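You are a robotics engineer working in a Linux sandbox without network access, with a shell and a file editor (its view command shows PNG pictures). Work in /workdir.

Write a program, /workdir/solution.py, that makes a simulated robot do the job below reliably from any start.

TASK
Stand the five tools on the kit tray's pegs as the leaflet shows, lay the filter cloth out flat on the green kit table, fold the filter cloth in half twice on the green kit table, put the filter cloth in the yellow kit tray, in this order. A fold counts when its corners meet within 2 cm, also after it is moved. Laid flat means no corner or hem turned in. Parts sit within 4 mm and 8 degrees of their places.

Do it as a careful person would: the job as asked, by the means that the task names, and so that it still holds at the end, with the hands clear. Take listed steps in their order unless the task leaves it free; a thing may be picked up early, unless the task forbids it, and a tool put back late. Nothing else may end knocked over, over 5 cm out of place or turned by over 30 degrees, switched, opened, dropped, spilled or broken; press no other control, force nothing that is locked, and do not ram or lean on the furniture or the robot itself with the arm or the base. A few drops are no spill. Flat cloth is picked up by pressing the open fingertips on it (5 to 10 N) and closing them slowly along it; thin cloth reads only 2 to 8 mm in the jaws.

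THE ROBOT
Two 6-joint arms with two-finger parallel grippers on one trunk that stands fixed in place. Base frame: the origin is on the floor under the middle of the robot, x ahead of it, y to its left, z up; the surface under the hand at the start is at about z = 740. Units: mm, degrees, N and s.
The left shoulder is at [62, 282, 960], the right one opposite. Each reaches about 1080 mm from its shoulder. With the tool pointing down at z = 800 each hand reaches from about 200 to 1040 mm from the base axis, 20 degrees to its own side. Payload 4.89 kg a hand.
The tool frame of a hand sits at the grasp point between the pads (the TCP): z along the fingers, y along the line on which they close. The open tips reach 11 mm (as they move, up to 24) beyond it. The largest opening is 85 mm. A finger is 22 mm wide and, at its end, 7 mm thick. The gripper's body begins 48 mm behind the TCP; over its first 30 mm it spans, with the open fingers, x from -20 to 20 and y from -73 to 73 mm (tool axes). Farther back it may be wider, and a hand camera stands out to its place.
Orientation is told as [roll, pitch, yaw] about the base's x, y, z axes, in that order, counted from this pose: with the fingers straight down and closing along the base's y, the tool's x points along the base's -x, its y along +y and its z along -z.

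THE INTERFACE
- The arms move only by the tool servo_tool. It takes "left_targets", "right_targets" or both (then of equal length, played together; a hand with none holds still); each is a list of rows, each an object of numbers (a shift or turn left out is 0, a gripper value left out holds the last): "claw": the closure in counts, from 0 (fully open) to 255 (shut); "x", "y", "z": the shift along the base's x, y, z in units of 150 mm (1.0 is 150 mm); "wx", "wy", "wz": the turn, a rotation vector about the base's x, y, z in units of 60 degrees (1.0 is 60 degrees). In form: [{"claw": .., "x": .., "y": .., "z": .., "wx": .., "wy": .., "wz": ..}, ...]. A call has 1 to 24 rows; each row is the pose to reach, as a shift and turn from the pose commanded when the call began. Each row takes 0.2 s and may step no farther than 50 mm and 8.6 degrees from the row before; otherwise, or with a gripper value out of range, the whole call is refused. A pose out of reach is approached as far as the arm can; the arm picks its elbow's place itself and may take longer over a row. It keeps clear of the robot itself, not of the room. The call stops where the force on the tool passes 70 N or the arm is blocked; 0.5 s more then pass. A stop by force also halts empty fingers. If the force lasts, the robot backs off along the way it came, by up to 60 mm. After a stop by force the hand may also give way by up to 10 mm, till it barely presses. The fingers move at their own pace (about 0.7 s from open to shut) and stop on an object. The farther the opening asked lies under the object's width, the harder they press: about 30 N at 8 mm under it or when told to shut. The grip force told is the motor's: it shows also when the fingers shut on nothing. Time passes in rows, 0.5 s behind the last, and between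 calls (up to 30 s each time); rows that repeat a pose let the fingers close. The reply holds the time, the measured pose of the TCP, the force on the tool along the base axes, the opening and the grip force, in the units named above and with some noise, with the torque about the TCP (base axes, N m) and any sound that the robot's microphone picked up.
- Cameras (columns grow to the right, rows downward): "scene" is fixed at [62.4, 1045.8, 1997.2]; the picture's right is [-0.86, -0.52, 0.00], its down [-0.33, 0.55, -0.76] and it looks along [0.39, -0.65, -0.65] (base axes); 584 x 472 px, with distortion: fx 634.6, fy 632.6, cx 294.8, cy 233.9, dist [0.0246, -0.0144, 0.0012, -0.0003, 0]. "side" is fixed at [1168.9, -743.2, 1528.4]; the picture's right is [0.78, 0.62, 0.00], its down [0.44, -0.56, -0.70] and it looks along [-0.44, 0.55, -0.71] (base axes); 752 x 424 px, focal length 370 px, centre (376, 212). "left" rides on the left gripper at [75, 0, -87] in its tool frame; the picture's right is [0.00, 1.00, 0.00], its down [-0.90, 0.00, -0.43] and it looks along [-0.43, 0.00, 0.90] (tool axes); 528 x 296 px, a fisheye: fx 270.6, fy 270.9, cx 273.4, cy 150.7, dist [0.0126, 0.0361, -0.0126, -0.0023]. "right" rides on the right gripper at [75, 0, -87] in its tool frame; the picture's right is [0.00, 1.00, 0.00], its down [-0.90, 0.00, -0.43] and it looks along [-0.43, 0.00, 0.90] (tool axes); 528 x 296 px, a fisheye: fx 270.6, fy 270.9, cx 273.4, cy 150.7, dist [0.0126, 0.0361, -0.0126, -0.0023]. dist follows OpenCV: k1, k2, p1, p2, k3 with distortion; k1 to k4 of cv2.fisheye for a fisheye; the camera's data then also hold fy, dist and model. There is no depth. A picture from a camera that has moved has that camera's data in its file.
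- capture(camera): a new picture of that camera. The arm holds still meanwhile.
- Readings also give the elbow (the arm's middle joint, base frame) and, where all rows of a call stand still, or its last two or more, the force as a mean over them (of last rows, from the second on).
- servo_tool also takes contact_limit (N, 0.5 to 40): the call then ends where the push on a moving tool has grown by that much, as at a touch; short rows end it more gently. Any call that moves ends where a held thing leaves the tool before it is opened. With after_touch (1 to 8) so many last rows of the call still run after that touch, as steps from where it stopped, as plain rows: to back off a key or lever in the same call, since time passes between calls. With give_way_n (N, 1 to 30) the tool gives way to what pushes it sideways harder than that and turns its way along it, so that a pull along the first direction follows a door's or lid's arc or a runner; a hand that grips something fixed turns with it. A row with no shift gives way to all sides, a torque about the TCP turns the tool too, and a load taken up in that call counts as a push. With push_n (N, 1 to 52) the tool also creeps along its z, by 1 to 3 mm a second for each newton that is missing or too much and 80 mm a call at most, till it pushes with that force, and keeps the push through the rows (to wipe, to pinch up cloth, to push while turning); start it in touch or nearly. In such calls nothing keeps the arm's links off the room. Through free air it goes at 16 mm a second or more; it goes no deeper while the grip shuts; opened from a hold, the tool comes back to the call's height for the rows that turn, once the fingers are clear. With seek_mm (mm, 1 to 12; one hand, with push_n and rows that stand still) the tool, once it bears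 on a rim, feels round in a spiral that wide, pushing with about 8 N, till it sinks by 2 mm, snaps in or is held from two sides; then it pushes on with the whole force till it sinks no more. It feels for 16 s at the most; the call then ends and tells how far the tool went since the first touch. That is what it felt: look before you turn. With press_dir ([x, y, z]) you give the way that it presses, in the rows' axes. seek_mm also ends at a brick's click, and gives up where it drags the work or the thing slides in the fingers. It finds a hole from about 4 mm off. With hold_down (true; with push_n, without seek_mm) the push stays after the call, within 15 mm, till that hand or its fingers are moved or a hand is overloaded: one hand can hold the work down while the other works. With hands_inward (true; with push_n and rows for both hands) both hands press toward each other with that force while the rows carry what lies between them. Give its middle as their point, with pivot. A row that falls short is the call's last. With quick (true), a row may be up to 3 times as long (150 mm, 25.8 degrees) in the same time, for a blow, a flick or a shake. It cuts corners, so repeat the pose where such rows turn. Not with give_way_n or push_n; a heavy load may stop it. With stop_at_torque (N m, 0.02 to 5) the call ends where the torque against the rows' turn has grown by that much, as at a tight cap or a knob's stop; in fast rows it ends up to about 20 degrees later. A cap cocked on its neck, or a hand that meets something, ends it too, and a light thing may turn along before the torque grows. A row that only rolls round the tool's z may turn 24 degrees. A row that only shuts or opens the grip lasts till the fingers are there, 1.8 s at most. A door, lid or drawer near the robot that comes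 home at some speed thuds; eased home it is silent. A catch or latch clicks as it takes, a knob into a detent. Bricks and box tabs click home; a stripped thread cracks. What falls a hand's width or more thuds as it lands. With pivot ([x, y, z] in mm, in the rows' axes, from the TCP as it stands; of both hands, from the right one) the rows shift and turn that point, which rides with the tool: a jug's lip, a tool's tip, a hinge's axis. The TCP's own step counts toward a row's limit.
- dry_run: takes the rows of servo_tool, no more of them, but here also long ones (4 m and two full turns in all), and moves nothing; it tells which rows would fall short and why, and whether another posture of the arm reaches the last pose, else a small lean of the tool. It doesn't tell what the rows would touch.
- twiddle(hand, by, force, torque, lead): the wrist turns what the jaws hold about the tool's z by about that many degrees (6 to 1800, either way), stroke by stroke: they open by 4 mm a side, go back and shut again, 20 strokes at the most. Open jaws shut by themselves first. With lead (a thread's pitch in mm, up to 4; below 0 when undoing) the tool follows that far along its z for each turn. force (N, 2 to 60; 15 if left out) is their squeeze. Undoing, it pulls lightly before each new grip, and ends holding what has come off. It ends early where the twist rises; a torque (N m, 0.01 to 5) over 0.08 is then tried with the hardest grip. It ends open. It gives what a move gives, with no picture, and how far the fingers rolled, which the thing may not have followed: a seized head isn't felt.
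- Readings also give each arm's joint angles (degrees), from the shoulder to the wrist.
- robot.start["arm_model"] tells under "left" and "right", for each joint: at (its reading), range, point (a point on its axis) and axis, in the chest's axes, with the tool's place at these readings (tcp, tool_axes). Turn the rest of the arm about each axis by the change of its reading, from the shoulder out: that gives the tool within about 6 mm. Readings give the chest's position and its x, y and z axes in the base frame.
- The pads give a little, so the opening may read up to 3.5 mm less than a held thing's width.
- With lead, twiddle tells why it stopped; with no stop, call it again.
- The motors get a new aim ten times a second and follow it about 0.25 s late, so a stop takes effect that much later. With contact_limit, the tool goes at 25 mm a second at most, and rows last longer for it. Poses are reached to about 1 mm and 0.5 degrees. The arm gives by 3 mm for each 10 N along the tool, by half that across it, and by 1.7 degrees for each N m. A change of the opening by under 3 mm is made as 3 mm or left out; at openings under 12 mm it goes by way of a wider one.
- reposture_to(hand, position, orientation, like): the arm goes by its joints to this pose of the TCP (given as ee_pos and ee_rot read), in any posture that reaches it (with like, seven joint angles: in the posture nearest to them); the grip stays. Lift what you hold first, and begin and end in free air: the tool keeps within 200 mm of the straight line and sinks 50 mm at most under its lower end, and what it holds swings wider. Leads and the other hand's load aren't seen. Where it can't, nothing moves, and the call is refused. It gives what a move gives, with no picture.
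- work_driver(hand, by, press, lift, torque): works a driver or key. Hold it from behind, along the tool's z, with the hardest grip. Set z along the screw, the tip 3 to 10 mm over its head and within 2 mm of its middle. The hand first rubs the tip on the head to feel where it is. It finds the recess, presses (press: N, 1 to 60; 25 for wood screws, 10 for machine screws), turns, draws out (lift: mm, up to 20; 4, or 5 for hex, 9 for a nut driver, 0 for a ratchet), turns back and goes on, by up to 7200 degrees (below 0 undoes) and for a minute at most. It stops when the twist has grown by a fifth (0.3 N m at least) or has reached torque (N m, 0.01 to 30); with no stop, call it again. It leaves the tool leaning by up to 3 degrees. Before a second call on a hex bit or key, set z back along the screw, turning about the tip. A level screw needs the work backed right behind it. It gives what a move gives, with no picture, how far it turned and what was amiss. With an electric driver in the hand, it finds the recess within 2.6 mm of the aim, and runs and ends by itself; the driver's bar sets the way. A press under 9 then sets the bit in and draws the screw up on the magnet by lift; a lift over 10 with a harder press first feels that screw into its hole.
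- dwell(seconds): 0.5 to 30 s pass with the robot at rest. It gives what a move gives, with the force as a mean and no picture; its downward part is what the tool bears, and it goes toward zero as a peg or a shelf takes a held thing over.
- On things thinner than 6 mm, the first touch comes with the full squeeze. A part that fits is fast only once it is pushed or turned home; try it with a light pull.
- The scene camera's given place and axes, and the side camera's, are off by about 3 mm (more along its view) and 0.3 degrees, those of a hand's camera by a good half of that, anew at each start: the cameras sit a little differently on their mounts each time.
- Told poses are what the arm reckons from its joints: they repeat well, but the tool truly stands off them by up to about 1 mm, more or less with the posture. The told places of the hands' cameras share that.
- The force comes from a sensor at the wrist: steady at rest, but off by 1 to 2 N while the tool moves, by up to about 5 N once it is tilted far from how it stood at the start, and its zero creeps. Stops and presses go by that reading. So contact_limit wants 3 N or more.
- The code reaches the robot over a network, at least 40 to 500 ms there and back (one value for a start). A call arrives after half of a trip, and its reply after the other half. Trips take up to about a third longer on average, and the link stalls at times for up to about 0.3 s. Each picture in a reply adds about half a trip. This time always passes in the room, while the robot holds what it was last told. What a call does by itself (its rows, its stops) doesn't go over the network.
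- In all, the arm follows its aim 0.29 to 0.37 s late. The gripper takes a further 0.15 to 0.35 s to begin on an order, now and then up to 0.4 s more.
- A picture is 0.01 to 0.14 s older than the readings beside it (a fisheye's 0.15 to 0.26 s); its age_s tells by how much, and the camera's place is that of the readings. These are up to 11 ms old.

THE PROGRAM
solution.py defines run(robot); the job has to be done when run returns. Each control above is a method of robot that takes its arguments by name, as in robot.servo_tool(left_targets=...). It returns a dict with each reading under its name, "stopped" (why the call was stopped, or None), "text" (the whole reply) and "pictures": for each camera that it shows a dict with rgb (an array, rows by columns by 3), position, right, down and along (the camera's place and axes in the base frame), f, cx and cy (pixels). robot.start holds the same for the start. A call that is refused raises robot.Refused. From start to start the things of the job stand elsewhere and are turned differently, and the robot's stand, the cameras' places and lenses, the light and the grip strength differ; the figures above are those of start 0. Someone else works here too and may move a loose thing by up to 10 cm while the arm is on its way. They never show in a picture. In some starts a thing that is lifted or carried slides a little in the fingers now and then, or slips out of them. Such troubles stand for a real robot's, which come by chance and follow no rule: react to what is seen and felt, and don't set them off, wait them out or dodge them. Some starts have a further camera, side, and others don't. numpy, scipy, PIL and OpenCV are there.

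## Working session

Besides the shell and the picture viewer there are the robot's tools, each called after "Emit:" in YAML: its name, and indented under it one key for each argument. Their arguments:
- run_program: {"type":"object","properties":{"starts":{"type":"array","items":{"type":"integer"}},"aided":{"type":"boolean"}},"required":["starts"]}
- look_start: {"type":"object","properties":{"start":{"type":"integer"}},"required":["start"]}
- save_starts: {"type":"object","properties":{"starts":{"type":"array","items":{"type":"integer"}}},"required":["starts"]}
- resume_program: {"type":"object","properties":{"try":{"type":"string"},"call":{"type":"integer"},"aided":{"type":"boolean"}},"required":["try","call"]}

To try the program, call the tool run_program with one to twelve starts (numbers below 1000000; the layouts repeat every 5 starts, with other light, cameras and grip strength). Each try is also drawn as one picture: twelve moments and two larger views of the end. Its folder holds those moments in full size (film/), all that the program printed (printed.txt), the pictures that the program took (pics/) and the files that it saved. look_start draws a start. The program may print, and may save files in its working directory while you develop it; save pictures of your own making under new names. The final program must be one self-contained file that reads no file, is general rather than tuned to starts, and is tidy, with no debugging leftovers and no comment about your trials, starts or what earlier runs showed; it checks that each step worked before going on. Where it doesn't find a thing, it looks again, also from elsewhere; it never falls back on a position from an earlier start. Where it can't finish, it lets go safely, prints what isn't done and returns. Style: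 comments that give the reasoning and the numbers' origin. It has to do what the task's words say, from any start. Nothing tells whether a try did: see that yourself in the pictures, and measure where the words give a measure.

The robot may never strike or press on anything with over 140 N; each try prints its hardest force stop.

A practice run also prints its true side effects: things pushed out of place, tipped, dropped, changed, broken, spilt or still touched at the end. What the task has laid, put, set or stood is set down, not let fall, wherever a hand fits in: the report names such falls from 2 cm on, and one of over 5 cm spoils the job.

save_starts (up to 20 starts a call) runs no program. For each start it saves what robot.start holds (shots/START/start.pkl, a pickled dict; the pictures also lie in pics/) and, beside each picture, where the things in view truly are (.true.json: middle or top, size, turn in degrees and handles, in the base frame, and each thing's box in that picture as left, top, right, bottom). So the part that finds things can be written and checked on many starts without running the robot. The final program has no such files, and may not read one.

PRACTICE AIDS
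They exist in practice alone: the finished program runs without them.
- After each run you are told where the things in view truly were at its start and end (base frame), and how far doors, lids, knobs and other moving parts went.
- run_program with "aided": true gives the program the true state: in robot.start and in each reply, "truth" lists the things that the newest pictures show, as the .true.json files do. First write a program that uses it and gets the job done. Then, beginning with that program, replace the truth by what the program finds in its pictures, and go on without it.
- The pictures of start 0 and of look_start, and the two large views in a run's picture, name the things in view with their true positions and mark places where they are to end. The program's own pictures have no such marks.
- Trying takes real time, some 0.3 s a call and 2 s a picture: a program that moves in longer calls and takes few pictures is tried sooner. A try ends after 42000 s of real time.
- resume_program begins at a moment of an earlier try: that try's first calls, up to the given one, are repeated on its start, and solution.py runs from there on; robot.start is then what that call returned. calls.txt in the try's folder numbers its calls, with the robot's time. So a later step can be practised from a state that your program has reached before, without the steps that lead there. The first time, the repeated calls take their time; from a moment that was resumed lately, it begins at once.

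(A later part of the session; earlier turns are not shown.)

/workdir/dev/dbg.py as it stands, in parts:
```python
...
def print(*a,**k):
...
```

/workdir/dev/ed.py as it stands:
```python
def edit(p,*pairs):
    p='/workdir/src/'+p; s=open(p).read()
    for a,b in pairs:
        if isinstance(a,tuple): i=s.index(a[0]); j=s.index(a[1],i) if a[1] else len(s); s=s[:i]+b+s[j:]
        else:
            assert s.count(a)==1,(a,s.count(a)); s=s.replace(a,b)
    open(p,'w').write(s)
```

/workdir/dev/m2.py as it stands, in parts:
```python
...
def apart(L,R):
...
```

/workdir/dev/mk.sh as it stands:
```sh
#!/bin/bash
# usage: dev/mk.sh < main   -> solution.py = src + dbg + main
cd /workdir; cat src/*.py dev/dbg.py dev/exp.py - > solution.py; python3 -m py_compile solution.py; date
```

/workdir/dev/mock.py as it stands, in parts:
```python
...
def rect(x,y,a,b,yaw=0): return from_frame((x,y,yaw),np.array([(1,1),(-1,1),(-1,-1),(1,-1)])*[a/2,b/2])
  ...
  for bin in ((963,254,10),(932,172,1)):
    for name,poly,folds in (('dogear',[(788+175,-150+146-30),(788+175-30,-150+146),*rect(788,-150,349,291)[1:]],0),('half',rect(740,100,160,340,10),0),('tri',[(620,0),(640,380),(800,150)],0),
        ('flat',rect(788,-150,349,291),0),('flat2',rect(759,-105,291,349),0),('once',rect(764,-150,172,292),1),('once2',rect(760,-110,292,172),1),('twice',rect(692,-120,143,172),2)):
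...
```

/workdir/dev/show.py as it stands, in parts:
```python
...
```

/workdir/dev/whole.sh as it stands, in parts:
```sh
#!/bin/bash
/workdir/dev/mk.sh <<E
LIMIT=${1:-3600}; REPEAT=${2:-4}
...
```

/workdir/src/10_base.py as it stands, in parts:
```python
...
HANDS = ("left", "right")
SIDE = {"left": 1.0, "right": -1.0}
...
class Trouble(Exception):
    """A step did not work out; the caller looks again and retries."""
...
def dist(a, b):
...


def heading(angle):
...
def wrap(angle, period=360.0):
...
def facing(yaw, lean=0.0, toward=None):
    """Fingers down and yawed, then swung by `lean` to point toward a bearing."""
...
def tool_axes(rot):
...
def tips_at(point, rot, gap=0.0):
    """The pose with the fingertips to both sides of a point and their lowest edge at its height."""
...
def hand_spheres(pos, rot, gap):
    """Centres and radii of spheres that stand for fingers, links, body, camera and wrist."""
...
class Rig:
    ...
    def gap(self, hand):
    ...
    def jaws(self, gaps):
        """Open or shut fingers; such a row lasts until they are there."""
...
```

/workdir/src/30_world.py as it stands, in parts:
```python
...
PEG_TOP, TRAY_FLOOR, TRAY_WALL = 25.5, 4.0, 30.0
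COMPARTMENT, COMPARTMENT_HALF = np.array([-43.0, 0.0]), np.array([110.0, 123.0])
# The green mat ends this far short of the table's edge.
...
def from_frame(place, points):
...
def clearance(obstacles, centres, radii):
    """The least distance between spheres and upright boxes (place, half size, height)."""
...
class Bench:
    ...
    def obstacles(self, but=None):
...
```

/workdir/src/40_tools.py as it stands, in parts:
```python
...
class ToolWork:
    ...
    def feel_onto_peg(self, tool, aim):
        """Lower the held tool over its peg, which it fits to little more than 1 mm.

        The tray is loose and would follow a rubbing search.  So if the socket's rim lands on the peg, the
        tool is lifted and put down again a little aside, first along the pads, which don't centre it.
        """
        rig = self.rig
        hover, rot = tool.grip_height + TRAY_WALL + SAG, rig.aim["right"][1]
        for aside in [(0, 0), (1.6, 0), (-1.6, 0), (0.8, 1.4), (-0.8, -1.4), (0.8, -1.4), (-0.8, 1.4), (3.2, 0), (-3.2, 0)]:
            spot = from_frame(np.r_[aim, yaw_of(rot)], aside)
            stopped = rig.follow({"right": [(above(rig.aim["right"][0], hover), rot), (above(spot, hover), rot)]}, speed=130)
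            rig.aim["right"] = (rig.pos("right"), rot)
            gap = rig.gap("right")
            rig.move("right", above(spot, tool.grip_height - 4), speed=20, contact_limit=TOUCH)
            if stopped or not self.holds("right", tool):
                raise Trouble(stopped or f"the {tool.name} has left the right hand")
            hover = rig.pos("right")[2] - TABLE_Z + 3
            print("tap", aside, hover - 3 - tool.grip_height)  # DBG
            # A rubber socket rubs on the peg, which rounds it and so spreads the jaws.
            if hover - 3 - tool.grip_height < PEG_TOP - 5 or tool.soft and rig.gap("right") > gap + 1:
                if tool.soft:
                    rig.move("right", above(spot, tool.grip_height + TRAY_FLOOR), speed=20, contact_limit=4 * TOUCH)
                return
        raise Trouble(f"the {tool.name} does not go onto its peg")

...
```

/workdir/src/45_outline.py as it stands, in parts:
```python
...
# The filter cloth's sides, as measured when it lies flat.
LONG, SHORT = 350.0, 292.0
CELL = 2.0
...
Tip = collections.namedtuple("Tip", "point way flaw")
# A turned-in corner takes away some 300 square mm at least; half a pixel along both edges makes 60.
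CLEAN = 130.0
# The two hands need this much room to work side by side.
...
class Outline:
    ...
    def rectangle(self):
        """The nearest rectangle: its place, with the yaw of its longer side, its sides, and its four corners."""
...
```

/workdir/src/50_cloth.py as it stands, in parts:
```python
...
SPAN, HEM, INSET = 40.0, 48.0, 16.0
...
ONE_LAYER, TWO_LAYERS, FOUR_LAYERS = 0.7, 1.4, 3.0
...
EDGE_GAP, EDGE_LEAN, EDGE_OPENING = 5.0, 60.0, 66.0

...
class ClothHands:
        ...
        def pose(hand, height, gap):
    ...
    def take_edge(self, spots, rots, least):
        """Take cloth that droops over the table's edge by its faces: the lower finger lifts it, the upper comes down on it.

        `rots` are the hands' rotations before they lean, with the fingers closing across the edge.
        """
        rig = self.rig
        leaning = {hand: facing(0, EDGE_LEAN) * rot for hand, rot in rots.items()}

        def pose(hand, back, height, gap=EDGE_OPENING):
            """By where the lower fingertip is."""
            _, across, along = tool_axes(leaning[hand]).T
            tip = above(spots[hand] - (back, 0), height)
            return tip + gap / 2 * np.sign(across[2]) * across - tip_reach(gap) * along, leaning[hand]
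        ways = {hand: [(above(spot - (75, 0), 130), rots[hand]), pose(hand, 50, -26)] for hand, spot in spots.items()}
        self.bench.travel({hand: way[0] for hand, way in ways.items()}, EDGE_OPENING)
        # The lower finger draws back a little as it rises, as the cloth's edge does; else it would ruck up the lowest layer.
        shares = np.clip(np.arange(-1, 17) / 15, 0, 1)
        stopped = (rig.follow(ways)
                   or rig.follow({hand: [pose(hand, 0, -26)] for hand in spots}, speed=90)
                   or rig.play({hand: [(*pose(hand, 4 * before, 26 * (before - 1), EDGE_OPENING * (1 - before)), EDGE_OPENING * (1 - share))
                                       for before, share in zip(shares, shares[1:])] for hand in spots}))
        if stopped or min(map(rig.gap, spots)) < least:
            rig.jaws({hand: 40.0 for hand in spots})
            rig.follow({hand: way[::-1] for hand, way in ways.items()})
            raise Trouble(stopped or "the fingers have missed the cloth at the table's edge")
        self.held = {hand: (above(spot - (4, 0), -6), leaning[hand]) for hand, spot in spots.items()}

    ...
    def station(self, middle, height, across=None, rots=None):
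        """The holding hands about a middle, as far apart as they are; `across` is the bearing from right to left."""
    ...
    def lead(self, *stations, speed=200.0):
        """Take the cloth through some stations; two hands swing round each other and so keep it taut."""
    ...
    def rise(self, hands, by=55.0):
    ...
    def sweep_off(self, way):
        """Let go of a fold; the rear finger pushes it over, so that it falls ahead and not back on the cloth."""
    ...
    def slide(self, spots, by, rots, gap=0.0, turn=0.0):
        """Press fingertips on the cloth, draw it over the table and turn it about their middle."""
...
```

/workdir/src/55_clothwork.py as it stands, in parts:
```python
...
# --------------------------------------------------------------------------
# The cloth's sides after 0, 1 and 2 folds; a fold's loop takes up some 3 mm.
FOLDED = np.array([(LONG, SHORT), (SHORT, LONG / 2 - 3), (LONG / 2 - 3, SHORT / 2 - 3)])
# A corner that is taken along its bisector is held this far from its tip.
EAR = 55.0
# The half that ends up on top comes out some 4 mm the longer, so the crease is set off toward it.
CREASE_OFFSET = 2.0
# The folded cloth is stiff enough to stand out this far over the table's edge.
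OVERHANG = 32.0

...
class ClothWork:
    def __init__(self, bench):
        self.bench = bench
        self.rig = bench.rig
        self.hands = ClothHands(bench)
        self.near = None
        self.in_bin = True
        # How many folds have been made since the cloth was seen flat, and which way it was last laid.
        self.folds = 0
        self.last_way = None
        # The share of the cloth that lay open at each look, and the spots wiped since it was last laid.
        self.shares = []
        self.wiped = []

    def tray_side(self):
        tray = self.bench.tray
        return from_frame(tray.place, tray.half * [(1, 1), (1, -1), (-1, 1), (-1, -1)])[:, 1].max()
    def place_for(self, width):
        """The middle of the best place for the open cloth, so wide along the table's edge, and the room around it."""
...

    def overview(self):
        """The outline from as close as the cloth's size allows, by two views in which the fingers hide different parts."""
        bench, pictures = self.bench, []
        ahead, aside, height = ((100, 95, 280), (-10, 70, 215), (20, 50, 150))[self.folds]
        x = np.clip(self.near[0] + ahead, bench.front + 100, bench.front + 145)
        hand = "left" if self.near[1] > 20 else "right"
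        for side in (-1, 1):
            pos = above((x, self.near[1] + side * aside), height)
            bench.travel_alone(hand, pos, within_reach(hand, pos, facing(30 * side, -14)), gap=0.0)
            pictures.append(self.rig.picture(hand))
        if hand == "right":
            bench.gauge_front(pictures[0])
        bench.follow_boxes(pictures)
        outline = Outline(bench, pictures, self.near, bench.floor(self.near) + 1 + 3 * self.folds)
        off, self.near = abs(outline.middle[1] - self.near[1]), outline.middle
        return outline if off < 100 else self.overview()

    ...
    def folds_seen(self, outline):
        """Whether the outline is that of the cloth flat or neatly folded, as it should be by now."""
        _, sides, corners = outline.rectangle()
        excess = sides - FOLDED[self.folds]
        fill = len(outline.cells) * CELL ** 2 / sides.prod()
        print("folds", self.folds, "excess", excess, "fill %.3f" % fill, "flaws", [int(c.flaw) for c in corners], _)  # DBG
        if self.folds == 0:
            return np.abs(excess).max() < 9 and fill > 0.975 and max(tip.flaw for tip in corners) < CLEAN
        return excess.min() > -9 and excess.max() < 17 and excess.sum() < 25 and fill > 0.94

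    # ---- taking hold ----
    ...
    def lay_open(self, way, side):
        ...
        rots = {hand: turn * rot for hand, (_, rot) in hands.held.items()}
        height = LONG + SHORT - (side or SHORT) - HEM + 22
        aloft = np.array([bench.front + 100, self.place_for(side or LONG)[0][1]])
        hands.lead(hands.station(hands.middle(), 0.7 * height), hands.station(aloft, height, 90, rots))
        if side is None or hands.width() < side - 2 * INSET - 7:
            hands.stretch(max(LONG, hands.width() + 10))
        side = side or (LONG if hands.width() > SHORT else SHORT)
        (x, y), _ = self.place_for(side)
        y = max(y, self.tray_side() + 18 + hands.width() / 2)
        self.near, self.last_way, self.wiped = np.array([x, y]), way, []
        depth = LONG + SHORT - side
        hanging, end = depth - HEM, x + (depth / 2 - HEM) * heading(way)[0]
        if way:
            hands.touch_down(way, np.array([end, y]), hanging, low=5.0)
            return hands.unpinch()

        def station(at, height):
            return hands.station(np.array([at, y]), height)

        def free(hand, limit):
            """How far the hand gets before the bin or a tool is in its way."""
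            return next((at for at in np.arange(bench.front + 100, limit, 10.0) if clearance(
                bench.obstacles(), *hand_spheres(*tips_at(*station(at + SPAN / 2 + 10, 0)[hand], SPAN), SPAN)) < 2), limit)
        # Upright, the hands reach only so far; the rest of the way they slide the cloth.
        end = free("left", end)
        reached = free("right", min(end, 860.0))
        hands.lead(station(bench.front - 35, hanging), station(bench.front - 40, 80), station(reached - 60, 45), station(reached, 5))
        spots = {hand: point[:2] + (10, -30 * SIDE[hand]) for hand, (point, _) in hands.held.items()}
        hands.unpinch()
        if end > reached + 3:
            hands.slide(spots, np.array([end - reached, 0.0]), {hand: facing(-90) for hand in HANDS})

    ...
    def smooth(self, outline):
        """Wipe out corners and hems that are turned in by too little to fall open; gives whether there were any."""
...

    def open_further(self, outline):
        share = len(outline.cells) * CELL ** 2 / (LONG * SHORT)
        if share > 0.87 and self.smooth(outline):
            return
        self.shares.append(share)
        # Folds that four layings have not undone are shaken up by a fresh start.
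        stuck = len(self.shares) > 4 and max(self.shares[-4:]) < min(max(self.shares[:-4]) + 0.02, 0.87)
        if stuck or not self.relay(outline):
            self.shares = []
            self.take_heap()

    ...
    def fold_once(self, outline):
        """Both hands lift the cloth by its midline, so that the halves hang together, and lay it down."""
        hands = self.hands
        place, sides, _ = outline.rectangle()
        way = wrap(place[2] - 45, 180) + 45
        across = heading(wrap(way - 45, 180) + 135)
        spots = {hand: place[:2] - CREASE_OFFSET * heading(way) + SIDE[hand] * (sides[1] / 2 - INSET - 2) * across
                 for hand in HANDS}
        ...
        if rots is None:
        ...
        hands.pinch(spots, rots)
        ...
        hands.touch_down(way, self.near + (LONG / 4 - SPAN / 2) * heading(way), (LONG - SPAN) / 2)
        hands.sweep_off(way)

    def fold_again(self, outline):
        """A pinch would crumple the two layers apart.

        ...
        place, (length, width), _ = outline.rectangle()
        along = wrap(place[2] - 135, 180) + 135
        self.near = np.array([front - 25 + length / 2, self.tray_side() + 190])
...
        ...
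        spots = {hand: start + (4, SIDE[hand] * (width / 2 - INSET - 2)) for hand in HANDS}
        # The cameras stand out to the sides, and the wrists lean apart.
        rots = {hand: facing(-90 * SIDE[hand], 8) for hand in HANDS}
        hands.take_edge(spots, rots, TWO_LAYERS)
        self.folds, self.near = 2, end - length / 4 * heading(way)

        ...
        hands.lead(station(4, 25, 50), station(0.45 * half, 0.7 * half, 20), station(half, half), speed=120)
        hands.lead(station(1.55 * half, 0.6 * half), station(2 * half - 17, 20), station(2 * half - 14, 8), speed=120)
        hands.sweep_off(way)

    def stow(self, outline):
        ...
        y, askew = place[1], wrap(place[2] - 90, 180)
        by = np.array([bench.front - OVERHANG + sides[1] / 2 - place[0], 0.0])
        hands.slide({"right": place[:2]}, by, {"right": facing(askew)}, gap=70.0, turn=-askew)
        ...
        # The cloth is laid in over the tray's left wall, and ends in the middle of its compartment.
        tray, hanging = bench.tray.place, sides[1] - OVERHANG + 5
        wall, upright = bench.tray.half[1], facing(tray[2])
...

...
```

```bash
cd /workdir; cat runs/032_start6/log.txt | grep -v PIC | cut -c1-200; python3 dev/show.py 32 - 2,5:18 4 420
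```

```text
1 t441/3 overview<advance L [579.8,460.0,250.2] [0,0,0] F[0,0,0] g0.0/15 R [744.6,-176.0,215.2] [0,14,-30] F[0,0,0] g0.0/16
3 t444/9 overview<advance R [744.5,-36.3,214.4] [0,14,30] F[0,0,1] g0.0/16
# folds 1 excess [4.8 7.9] fill 1.000 flaws [47, 108, 72, 111] [ 756.5 -106.1   91.2]
5 t449/20 slide<w L [819.1,-34.4,32.8] [0,0,-89] F[0,0,0] g30.0/0 R [694.8,-178.1,33.1] [0,0,1] F[0,0,0] g30.0/0
6 t454/51 slide<w L [655.5,-43.0,25.2] [0,0,0] F[1,1,4] g30.0/0 R [797.3,-171.4,26.3] [0,0,90] F[-1,0,5] g30.0/1
7 t455/56 rise<slide L [655.0,-44.0,77.0] [0,0,0] F[0,0,0] g30.0/0 R [796.6,-170.6,78.2] [0,0,90] F[0,0,0] g30.0/0
9 t459/61 park<overview L [579.7,461.1,251.1] [0,0,0] F[0,0,0] g30.0/0
10 t463/67 overview<fold_again L [579.6,459.7,249.8] [0,0,0] F[0,-1,0] g0.0/16 R [715.8,-177.5,215.8] [0,14,-30] F[0,0,0] g0.0/16
12 t465/72 overview<fold_again R [715.1,-37.3,215.7] [0,14,30] F[0,0,0] g0.0/16
# end [ 875.  -108.4] -1.104156494140625 held 14.773569115599742
14 t469/79 take_edge<w L [522.1,-32.1,129.7] [0,-8,-90] F[0,0,0] g66.4/0 R [521.8,-174.7,130.8] [0,-8,90] F[0,0,0] g65.7/0
15 t471/82 take_edge<w L [548.3,-29.2,10.8] [60,-4,-97] F[-2,-1,1] g66.4/0 R [548.8,-177.5,12.3] [-60,-4,97] F[1,-1,0] g65.7/0
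16 t473/84 take_edge<w L [598.5,-29.4,10.9] [60,-4,-97] F[-3,-1,1] g66.4/0 R [598.6,-177.9,11.7] [-60,-4,97] F[1,-1,0] g65.7/0
17 t478/105 take_edge<w L [573.0,-28.1,12.9] [61,-4,-97] F[-1,-2,5] g3.2/19 R [573.6,-178.5,15.7] [-61,-4,97] F[3,-1,8] g2.8/20
19 t481/126 lead<w L [726.4,-31.3,158.6] [0,-8,-90] F[0,-1,0] g2.8/20 R [726.8,-181.4,159.7] [0,-8,90] F[0,1,0] g2.8/20
21 t484/143 lead<w L [846.6,-33.0,34.0] [0,-8,-90] F[0,-1,3] g2.8/20 R [846.0,-183.5,34.4] [0,-8,90] F[0,0,1] g2.8/20
23 t485/153 jaws<sweep_off L [846.7,-32.8,31.9] [0,-8,-90] F[0,0,0] g21.6/0 R [846.0,-183.5,34.1] [0,-8,90] F[0,0,1] g21.6/0
24 t487/158 sweep_off<w L [887.0,-32.9,80.7] [4,-10,-90] F[0,0,0] g21.6/0 R [888.2,-184.1,81.9] [0,-8,90] F[0,0,1] g21.6/0
26 t491/164 park<overview L [579.9,458.9,249.9] [0,0,0] F[0,0,-1] g21.6/0
27 t494/169 overview<advance R [746.3,-156.8,151.2] [0,14,-30] F[0,0,0] g0.0/16
29 t497/174 overview<advance R [746.6,-57.8,150.9] [0,14,30] F[-1,1,0] g0.0/16
# folds 2 excess [3.4 6.7] fill 0.980 flaws [54, 108, 70, 73] [ 811.4 -115.5   98.3]
31 t499/179 slide<w R [811.6,-116.4,27.5] [0,0,8] F[0,0,1] g70.0/0
32 t504/196 slide<w R [645.4,-116.1,19.6] [0,-1,0] F[2,0,6] g70.8/1
33 t505/199 rise<slide R [645.0,-116.0,72.3] [0,0,0] F[0,1,0] g70.0/0
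35 t508/205 take_edge<w R [522.0,-115.4,130.2] [0,0,-90] F[0,0,0] g65.9/0
36 t511/208 take_edge<w R [548.1,-115.3,11.3] [60,0,-90] F[1,-1,0] g65.9/0
37 t512/209 take_edge<w R [598.1,-115.1,11.2] [60,0,-90] F[1,-1,0] g65.9/0
38 t516/224 take_edge<w R [572.7,-115.0,14.9] [60,0,-90] F[2,-1,7] g5.2/20
40 t522/261 lead<w R [762.4,-221.9,179.6] [0,0,0] F[0,0,0] g4.1/20
42 t525/287 lead<w R [762.0,-472.0,40.7] [0,0,0] F[0,1,3] g4.3/20
44 t527/303 jaws<sweep_off R [761.6,-471.9,39.9] [0,0,0] F[0,0,0] g22.4/0
45 t528/312 sweep_off<w R [761.5,-514.0,87.9] [0,0,0] F[0,0,1] g22.4/0
47 t530/316 overview R [746.4,-473.8,150.5] [0,14,-30] F[-1,0,0] g0.0/14
49 t533/322 overview R [746.7,-373.9,150.3] [0,14,30] F[-1,1,0] g0.0/14
# folds 2 excess [8. 7.] fill 0.999 flaws [78, 138, 22, 86] [ 759. -428.    0.]
```

View /workdir/tmp/a.png

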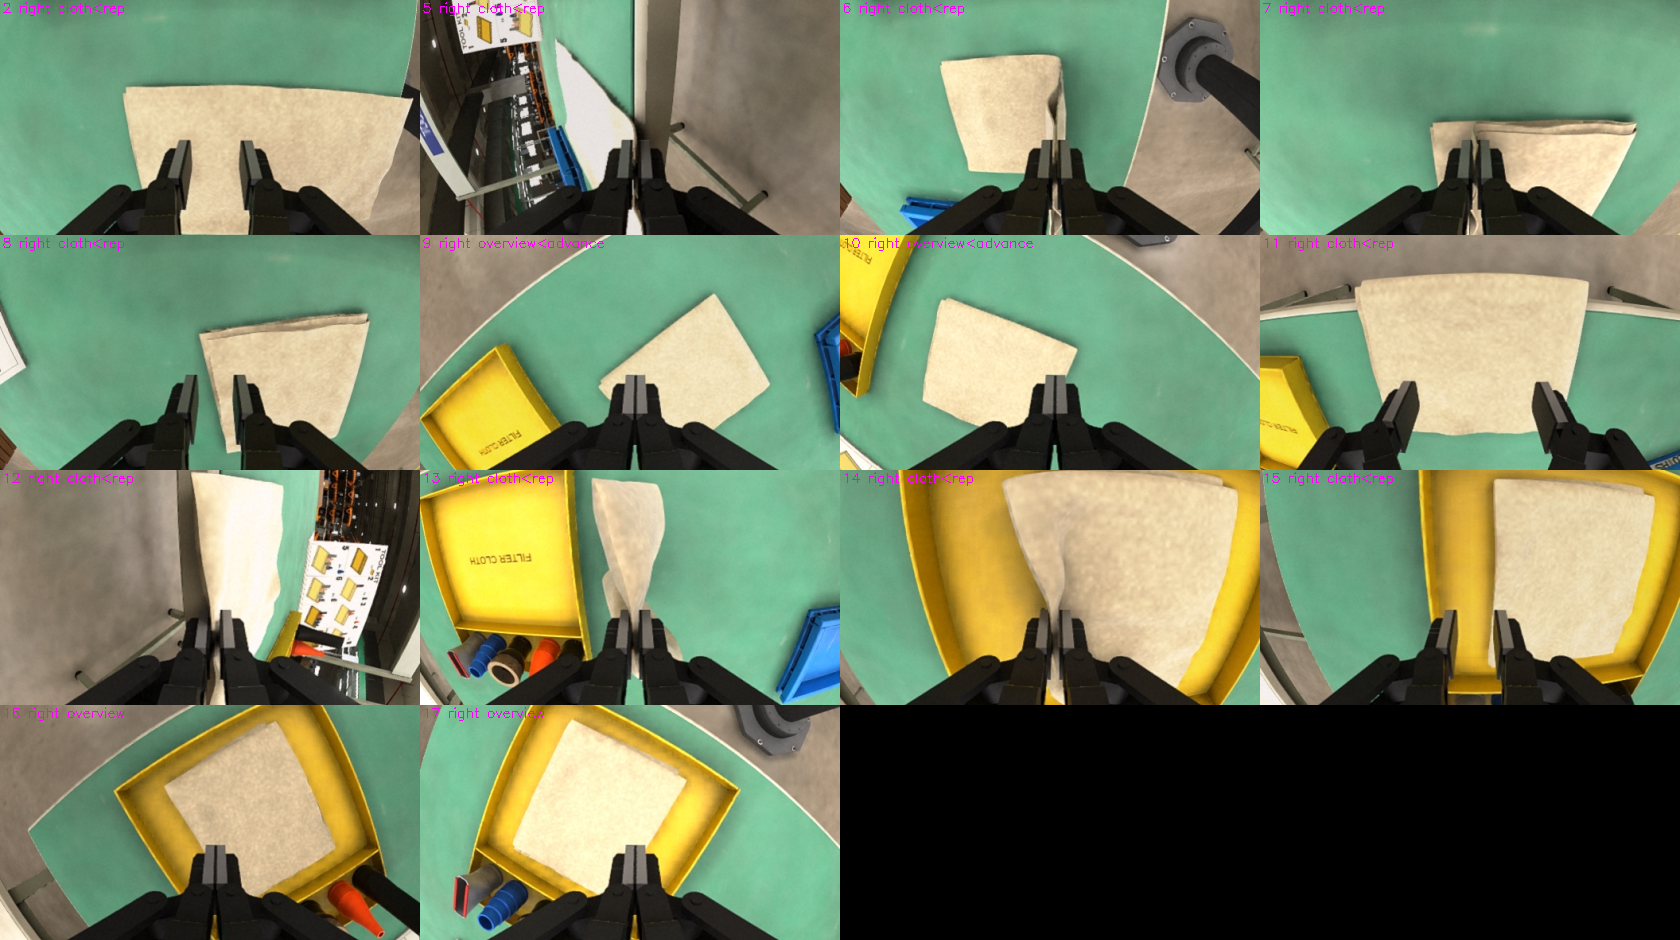

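```bash
cd /workdir; cp -r src old/src_032; for r in 029_start6 027_start5 026_start5; do grep -A40 "stepped adaptor seat" runs/$r/log.txt | grep -B1 -E "tap|proud|adaptor" | grep -v "^--" | cut -c1-150 | head -26; echo; done
```

```text
# stepped adaptor seat [ 0.5 -3. ] 0.982158123364915
# stepped adaptor peg [-0.  -1.8]
67 t135/353 feel_onto_peg<put_on_peg R [917.7,-475.6,82.2] [0,-5,90] F[0,0,0] g33.6/5 stopped in row 8 (right hand): TOUCH
# tap (0, 0) 22.200000000000045
69 t137/362 feel_onto_peg<put_on_peg R [918.5,-473.5,82.0] [0,-5,90] F[0,0,0] g33.2/4 stopped in row 3 (right hand): TOUCH
# tap (1.6, 0) 22.0
71 t140/373 feel_onto_peg<put_on_peg R [917.9,-477.6,81.2] [0,-5,90] F[0,0,0] g33.6/5 stopped in row 3 (right hand): TOUCH
# tap (-1.6, 0) 21.200000000000045
73 t142/384 feel_onto_peg<put_on_peg R [916.7,-473.6,81.1] [0,-5,90] F[0,0,0] g33.2/5 stopped in row 3 (right hand): TOUCH
# tap (0.8, 1.4) 21.100000000000023
75 t145/392 feel_onto_peg<put_on_peg R [918.8,-476.2,80.0] [0,-5,90] F[-1,0,0] g33.6/5 stopped in row 4 (right hand): TOUCH
# tap (-0.8, -1.4) 20.0
81 t155/422 press_home<put_on_peg R [917.9,-475.6,110.7] [0,0,90] F[0,0,2] g6.0/0 stopped in row 9 (right hand): TOUCH
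# proud 0.807557629782309
92 t179/493 feel_onto_peg<put_on_peg R [918.1,-521.4,81.7] [0,0,0] F[2,0,1] g31.6/20 stopped in row 13 (right hand): TOUCH
# tap (0, 0) 3.7000000000000455

# stepped adaptor seat [-0.2 -2. ] 0.9738621000450653
# stepped adaptor peg [-0.1 -0.9]
51 t275/423 feel_onto_peg<put_on_peg R [918.4,-476.6,82.9] [0,0,90] F[0,1,1] g33.5/10 stopped in row 8 (right hand): TOUCH
# tap (0, 0) 22.899999999999977
53 t278/440 feel_onto_peg<put_on_peg R [918.9,-474.8,82.6] [0,0,90] F[0,1,0] g32.0/6 stopped in row 3 (right hand): TOUCH
# tap (1.6, 0) 22.600000000000023
55 t280/456 feel_onto_peg<put_on_peg R [918.5,-478.3,82.0] [0,0,90] F[0,0,1] g31.7/4 stopped in row 3 (right hand): TOUCH
# tap (-1.6, 0) 22.0
57 t283/471 feel_onto_peg<put_on_peg R [917.6,-475.7,81.0] [0,0,90] F[1,1,1] g31.7/4 stopped in row 4 (right hand): TOUCH
# tap (0.8, 1.4) 21.0
59 t286/484 feel_onto_peg<put_on_peg R [919.6,-476.7,82.2] [0,0,90] F[1,0,0] g31.7/6 stopped in row 3 (right hand): TOUCH
# tap (-0.8, -1.4) 22.200000000000045
61 t289/493 feel_onto_peg<put_on_peg R [919.9,-476.0,82.9] [0,0,90] F[1,0,0] g32.0/4 stopped in row 3 (right hand): TOUCH
# tap (0.8, -1.4) 22.899999999999977
63 t292/502 feel_onto_peg<put_on_peg R [917.9,-477.3,79.9] [0,0,90] F[0,1,0] g34.1/11 stopped in row 4 (right hand): TOUCH
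# tap (-0.8, 1.4) 19.899999999999977
68 t300/524 press_home<put_on_peg R [918.4,-476.5,110.3] [0,0,90] F[0,0,2] g4.7/0 stopped in row 9 (right hand): TOUCH
# proud 0.4075576297822181

# stepped adaptor seat [-2.   2.2] 0.9591053176748321
# stepped adaptor peg [0.5 2. ]
30 t229/233 feel_onto_peg<put_on_peg R [919.5,-479.0,85.7] [0,0,90] F[0,1,0] g31.2/4 stopped in row 7 (right hand): TOUCH
# tap (0, 0) 25.700000000000045
32 t232/248 feel_onto_peg<put_on_peg R [918.5,-477.7,82.8] [0,0,90] F[0,0,1] g30.7/6 stopped in row 4 (right hand): TOUCH
# tap (1.6, 0) 22.799999999999955
34 t235/264 feel_onto_peg<put_on_peg R [920.0,-480.0,82.8] [0,-1,91] F[0,0,0] g30.7/6 stopped in row 4 (right hand): TOUCH
# tap (-1.6, 0) 22.799999999999955
36 t238/279 feel_onto_peg<put_on_peg R [917.4,-478.4,81.2] [0,0,90] F[0,0,0] g34.1/15 stopped in row 4 (right hand): TOUCH
# tap (0.8, 1.4) 21.200000000000045
38 t240/292 feel_onto_peg<put_on_peg R [920.4,-478.8,81.6] [0,0,90] F[-1,1,0] g34.3/21 stopped in row 3 (right hand): TOUCH
# tap (-0.8, -1.4) 21.600000000000023
40 t243/306 feel_onto_peg<put_on_peg R [920.6,-477.9,81.7] [0,0,90] F[-1,1,0] g34.3/21 stopped in row 4 (right hand): TOUCH
# tap (0.8, -1.4) 21.700000000000045
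42 t246/320 feel_onto_peg<put_on_peg R [918.4,-479.7,79.3] [0,-1,91] F[0,0,1] g34.3/21 stopped in row 4 (right hand): TOUCH
# tap (-0.8, 1.4) 19.299999999999955
```

```bash
cd /workdir; cat > /tmp/e.py <<'E'
import sys; sys.path.insert(0,'/workdir/dev')
from ed import edit
edit('40_tools.py',
('''            # A rubber socket rubs on the peg, which rounds it and so spreads the jaws.
            if hover - 3 - tool.grip_height < PEG_TOP - 5 or tool.soft and rig.gap("right") > gap + 1:
''','''            # A rubber socket rubs from some 3 mm down the peg, which rounds it and so spreads the jaws.
            sunk = PEG_TOP + tool.grip_height + 3 - hover
            if sunk > 5 or tool.soft and (rig.gap("right") > gap + 1 or sunk > 2 and aside == (0, 0)):
'''))
edit('30_world.py',('COMPARTMENT, COMPARTMENT_HALF = np.array([-43.0, 0.0]), np.array([110.0, 123.0])','COMPARTMENT = np.array([-43.0, 0.0])'))
edit('45_outline.py',('LONG, SHORT = 350.0, 292.0','LONG, SHORT = 352.0, 293.0'),
('''half a pixel along both edges makes 60.
CLEAN = 130.0''','''a wavy hem makes up to 130.
CLEAN = 150.0'''))
edit('50_cloth.py',('26 * (before - 1)','29 * before - 26'),('spot - (4, 0), -6)','spot - (4, 0), -3)'))
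edit('55_clothwork.py',
('''# The cloth's sides after 0, 1 and 2 folds; a fold's loop takes up some 3 mm.
FOLDED = np.array([(LONG, SHORT), (SHORT, LONG / 2 - 3), (LONG / 2 - 3, SHORT / 2 - 3)])
''','''# The cloth's sides after 0, 1 and 2 folds.
FOLDED = np.array([(LONG, SHORT), (SHORT, LONG / 2), (LONG / 2, SHORT / 2)])
# The flaw of a stack of corners that are about 17 mm apart.
FANNED = 250.0
'''),
('''        if self.folds == 0:
            return np.abs(excess).max() < 9 and fill > 0.975 and max(tip.flaw for tip in corners) < CLEAN
        return excess.min() > -9 and excess.max() < 17 and excess.sum() < 25 and fill > 0.94
''','''        # Halves that miss each other by 20 mm make a side 10 mm too long.
        return (np.abs(excess).max() < 9 and fill > (0.96 if self.folds else 0.975)
                and max(tip.flaw for tip in corners) < (FANNED if self.folds else CLEAN))
'''),
('station(2 * half - 17, 20), station(2 * half - 14, 8)','station(2 * half - 19, 24), station(2 * half - 16, 12)'),
('''        end = free("left", end)
''','''        # Undoing the pinch sets the cloth back by some 18 mm.
        end = free("left", end + 18)
'''),
('''    def open_further(self, outline):
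        share = len(outline.cells) * CELL ** 2 / (LONG * SHORT)
        if share > 0.87 and self.smooth(outline):
            return
''','''    def draw_in(self, outline):
        """Slide cloth that hangs over the table's edge onto the table; gives whether it did and there was room."""
        bench, cells = self.bench, outline.cells
        place, sides, _ = outline.rectangle()
        if np.sum(cells[:, 0] < bench.front + 10) < 8 or self.drawn_in:
            return False
        # How far it hangs over follows from its far side and its full depth.
        askew = wrap(place[2], 90)
        seen, width = sides if abs(wrap(place[2], 180)) < 45 else sides[::-1]
        width = LONG if width > (LONG + SHORT) / 2 else SHORT
        middle = place[:2] - (LONG + SHORT - width - seen) / 2 * heading(askew)
        goal, room = self.place_for(width)
        if room < -4:
            return False
        grip = from_frame(np.r_[middle, askew], (80, 0))
        self.hands.slide({hand: grip + SIDE[hand] * 100 * heading(askew + 90) for hand in HANDS}, goal + (80, 0) - grip,
                         {hand: facing(askew - 90) for hand in HANDS}, gap=30.0, turn=-askew)
        self.near, self.drawn_in = goal, True
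        return True

    def open_further(self, outline):
        share = len(outline.cells) * CELL ** 2 / (LONG * SHORT)
        if share > 0.85 and self.draw_in(outline) or share > 0.87 and self.smooth(outline):
            return
'''),
('''        self.wiped = []

''','''        self.wiped = []
        self.drawn_in = False

'''),
('and the spots wiped since it was last laid.','and what was done to it since it was last laid.'),
('self.near, self.last_way, self.wiped = np.array([x, y]), way, []','self.near, self.last_way, self.wiped, self.drawn_in = np.array([x, y]), way, [], False'))
E
python3 /tmp/e.py; sed -i "s/('half',rect/('over',rect(750,-130,349,291,8),0),('half',rect/" dev/mock.py; python3 dev/mock.py 2>&1 | cut -c1-170
```

```text
== dogear
folds 0 excess [-2.  1.] fill 0.989 flaws [957, 54, 46, 54] [ 788. -150.    0.]
wipe [963.  -3.] 44 21 21.297578881397058
folds 0 excess [-2.  1.] fill 0.989 flaws [1038, 66, 42, 66] [ 788. -150.    0.]
plans (191, [960, -297], [612, -296], 1, 0, 352.0) (273, [613, -3], [613, -297], -1, 180, 293.0) (281, [612, -296], [960, -297], -1, 180, 352.0) (896, [963, -13], [960, -
left corner [613.  -3.] -225 66 -> [613.  -3.] -225 2
right corner [ 613. -297.] -135 42 -> [ 613. -297.] -135 2
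t 43
== over
folds 0 excess [-11.   -2.1] fill 0.941 flaws [69, 1678, 42, 63] [ 754.  -129.4    7.9]
t 13
== half
folds 0 excess [ -12.3 -133.3] fill 1.000 flaws [61, 67, 68, 76] [739.9 100.   99.9]
plans (229, [789, 281], [848, -54], 1, 0, 352.0) (298, [631, 254], [690, -80], -1, 180, 352.0) (1523, [788, 281], [847, -54], 0, 0, None) (1569, [631, 253], [847, -54], 0
right corner [848.2 -54. ] -35 66 -> [848.4 -54.3] -35 46
left corner [789.3 281. ] 54 77 -> [789.3 281.8] 54 56
   ['lead', 'lay_open'] right margin 246 clear 2 [ 699.  -282.1   31. ] [  0.  28. -90.]
   ['unpinch', 'lay_open'] right margin 268 clear 2 [ 721.  -282.1   31. ] [  0.  28. -90.]
t 35
== tri
folds 0 excess [ -43.4 -181.8] fill 0.954 flaws [784, 657, 4773, 5856] [685.3 182.2  87.2]
plans (1918, [801, 150], [637, 14], 1, 0, None) (2150, [655, 357], [801, 149], 1, 0, None) (2325, [644, 357], [628, 15], 0, 180, None) (2732, [638, 347], [621, 24], -1, 1
left corner [644.  357.8] 111 438 -> [645.  352.8] 109 709
right corner [628.2  15.5] -115 380 -> [628.5  17.5] -115 528
   ['unpinch', 'lay_open'] right margin 310 clear -10 [ 652.4 -291.2   28.7] [  0.    0.  -23.1]
t 31
== flat
folds 0 excess [-4.  1.] fill 0.997 flaws [50, 66, 82, 66] [ 787. -150.  180.]
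       arms apart 87 links clear 19 left j3 14 right j3 50 ['sweep_off', 'fold_once'] [ 19  73  20  97  89 -70] [  4  57  52 108 101  94]
t 22
== flat2
folds 0 excess [-2. -3.] fill 1.000 flaws [82, 62, 86, 86] [ 758. -106.   90.]
t 21
== once
folds 1 excess [-3. -6.] fill 1.003 flaws [86, 54, 30, 50] [ 764. -150.   90.]
end [ 849. -150.] -90.0 held -4.2216253728010025e+18
Traceback (most recent call last):
  File "/workdir/dev/mock.py", line 59, in <module>
    for i in range(1+(name=='dogear')): c.advance()
                                        ~~~~~~~~~^^
  File "lib", line 1931, in advance
  File "lib", line 1866, in fold_again
  File "lib", line 1438, in take_edge
  File "lib", line 664, in travel
  File "lib", line 631, in route
  File "lib", line 631, in <genexpr>
  File "lib", line 93, in poses_along
numpy._core._exceptions._ArrayMemoryError: Unable to allocate 600. PiB for an array with shape (84432507456020048,) and data type float64
```

```bash
cd /workdir; cat > /tmp/e.py <<'E'
import sys; sys.path.insert(0,'/workdir/dev')
from ed import edit
edit('55_clothwork.py',
(('        along = wrap(place[2] - 135, 180) + 135\n','        # The cameras stand out to the sides'),
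'''        self.near = np.array([front - OVERHANGS[0] + length / 2, self.tray_side() + 190])
        for _ in range(3):
            along = wrap(place[2] - 135, 180) + 135
            # The hands stand on a diagonal, since one straight behind the other would touch its wrist.
            hands.slide({hand: place[:2] + SIDE[hand] * 95 * heading(along - 42) for hand in HANDS}, self.near - place[:2],
                        {hand: facing(along - 135 - 45 * SIDE[hand]) for hand in HANDS}, gap=30.0, turn=180 - along)
            place, (seen, _), _ = self.overview(follow=False).rectangle()
            way = wrap(place[2], 180)
            place[:2] -= (length - seen) / 2 * heading(way)
            print("slid", place - np.r_[self.near, 0])  # DBG
            if abs(place[0] - self.near[0]) + abs(way) * np.radians(width / 2) < 5:
                break
        else:
            raise Trouble("the cloth does not slide to the table's edge")
        start = place[:2] - (place[0] - front + EDGE_GAP) * heading(way)
        half = dist(start, place[:2]) + EDGE_RETREAT
        spots = {hand: start + (0, SIDE[hand] * (width / 2 - INSET - 2)) for hand in HANDS}
'''),
(('        self.folds, self.near = 2, end - length / 4','        hands.sweep_off(way)\n\n    def stow'),
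'''        self.folds, self.near = 2, place[:2] + length / 4 * heading(way)

        def station(ahead, height, lean=0.0):
            return hands.station(place[:2] + ahead * heading(way), height,
                                 rots={hand: facing(0, lean) * rot for hand, rot in rots.items()})
        # The crease forms under the top of the arc.  Its loop takes up some 16 mm.
        hands.lead(station(4 - half, 25, 50), station(-0.55 * half, 0.7 * half, 20), station(0, half), speed=120)
        hands.lead(station(0.55 * half, 0.6 * half), station(half - 19, 24), station(half - 16, 12), speed=120)
'''),
('''# The folded cloth is stiff enough to stand out this far over the table's edge.
OVERHANG = 32.0''','''# Folded once and twice, the cloth stands out this far over the table's edge and droops by less than 10 mm.
OVERHANGS = (26.0, 32.0)'''),
('bench.front - OVERHANG + sides','bench.front - OVERHANGS[1] + sides'),
('sides[1] - OVERHANG + 5','sides[1] - OVERHANGS[1] + EDGE_GAP'),
('def overview(self):','def overview(self, follow=True):'),
('''        off, self.near = abs(''','''        if not follow:
            return outline
        off, self.near = abs('''),
(('        y = max(y, self.tray_side() + 18','        depth = LONG + SHORT - side'),
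'''
        def free(hand, y, limit):
            """How far the hand gets, and can still open, before something is in its way."""
            for at in np.arange(bench.front + 50, limit, 10.0):
                point, rot = hands.station(np.array([at, y]), 0)[hand]
                point = point + (SPAN / 2 + 6) * hands.outer[hand] * tool_axes(rot)[:, 1]
                if clearance(bench.obstacles(), *hand_spheres(*tips_at(point, rot, SPAN), SPAN + 4)) < 4:
                    return at
            return limit
        y = next((at for at in np.arange(y, y + 90, 4.0) if free("right", at, UPRIGHT_REACH) == UPRIGHT_REACH), y + 90)
        self.near, self.last_way, self.wiped, self.drawn_in = np.array([x, y]), way, [], False
'''),
(('''
        def free(hand, limit):''','        hands.lead(station(bench.front - 35'),
'''        # Undoing the pinch sets the cloth back by some 18 mm.  The last of the way, the hands slide it.
        end = max(free("left", y, end + 18), bench.front + hanging / 2)
        reached = min(end, UPRIGHT_REACH)
'''),
('# The half that ends up on top','''# Upright and side by side, the hands reach this far ahead.
UPRIGHT_REACH = 860.0
# The half that ends up on top'''))
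edit('50_cloth.py',
('''# At the table's edge the tips stay this far off it, and the wrist's end stop lets the hands lean by little more than this.
EDGE_GAP, EDGE_LEAN, EDGE_OPENING = 5.0, 60.0, 66.0''','''# At the table's edge the tips come this near to it, and draw back by this much as they close.
EDGE_GAP, EDGE_RETREAT = 5.0, 4.0
# The wrist's end stop lets the hands lean by 70 degrees there; the opening clears a fold's loop, 25 mm high.
EDGE_LEAN, EDGE_OPENING = 60.0, 66.0'''),
('pose(hand, 4 * before,','pose(hand, EDGE_RETREAT * before,'),('spot - (4, 0)','spot - (EDGE_RETREAT, 0)'))
E
python3 /tmp/e.py; python3 - <<'E'
s=open('/workdir/dev/mock.py').read()
s=s.replace("        for i in range(1+(name=='dogear'))","""        if folds==1:
            def f(*a,rise=c.hands.rise): r.poly=rect(719,-108,292,172); rise(*a)
            c.hands.rise=f
        for i in range(1+(name=='dogear'))""")
open('/workdir/dev/mock.py','w').write(s)
E
python3 dev/mock.py 2>&1 | grep -v -E "^(folds|plans|left corner|right corner)" | cut -c1-150
```

```text
== dogear
wipe [963.  -3.] 44 21 21.297578881397058
t 43
== over
t 13
== half
t 28
== tri
t 31
== flat
       arms apart 87 links clear 19 left j3 14 right j3 50 ['sweep_off', 'fold_once'] [ 19  73  20  97  89 -70] [  4  57  52 108 101  94]
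t 22
== flat2
t 21
== once
slid [ -0.5   0.  180. ]
t 47
== once2
slid [ -0.5   0.  180. ]
t 43
== twice
t 35
== heap
[986.9 263.  -79.9]
== dogear
wipe [963.  -3.] 44 21 41.85933856397132
t 43
== over
t 13
== half
t 28
== tri
t 31
== flat
       arms apart 87 links clear 19 left j3 14 right j3 50 ['sweep_off', 'fold_once'] [ 19  73  20  97  89 -70] [  4  57  52 108 101  94]
t 22
== flat2
   ['sweep_off', 'fold_once'] right margin 10 clear 1 [885.5   3.2  82.5] [ 1.8 -3.6 -0.1]
t 21
== once
slid [ -0.5   0.  180. ]
t 47
== once2
slid [ -0.5   0.  180. ]
t 43
== twice
t 35
== heap
[957.6 172.7 -88.4]
```

```bash
cd /workdir && wc -l src/*.py && cat dev/whole.sh
```

```text
   269 src/10_base.py
   227 src/20_vision.py
   374 src/30_world.py
   361 src/40_tools.py
   113 src/45_outline.py
   211 src/50_cloth.py
   409 src/55_clothwork.py
    36 src/60_run.py
  2000 total
#!/bin/bash
/workdir/dev/mk.sh <<E
LIMIT=${1:-3600}; REPEAT=${2:-4}
_run=run
def run(robot):
    _run(spy(robot))
E
```

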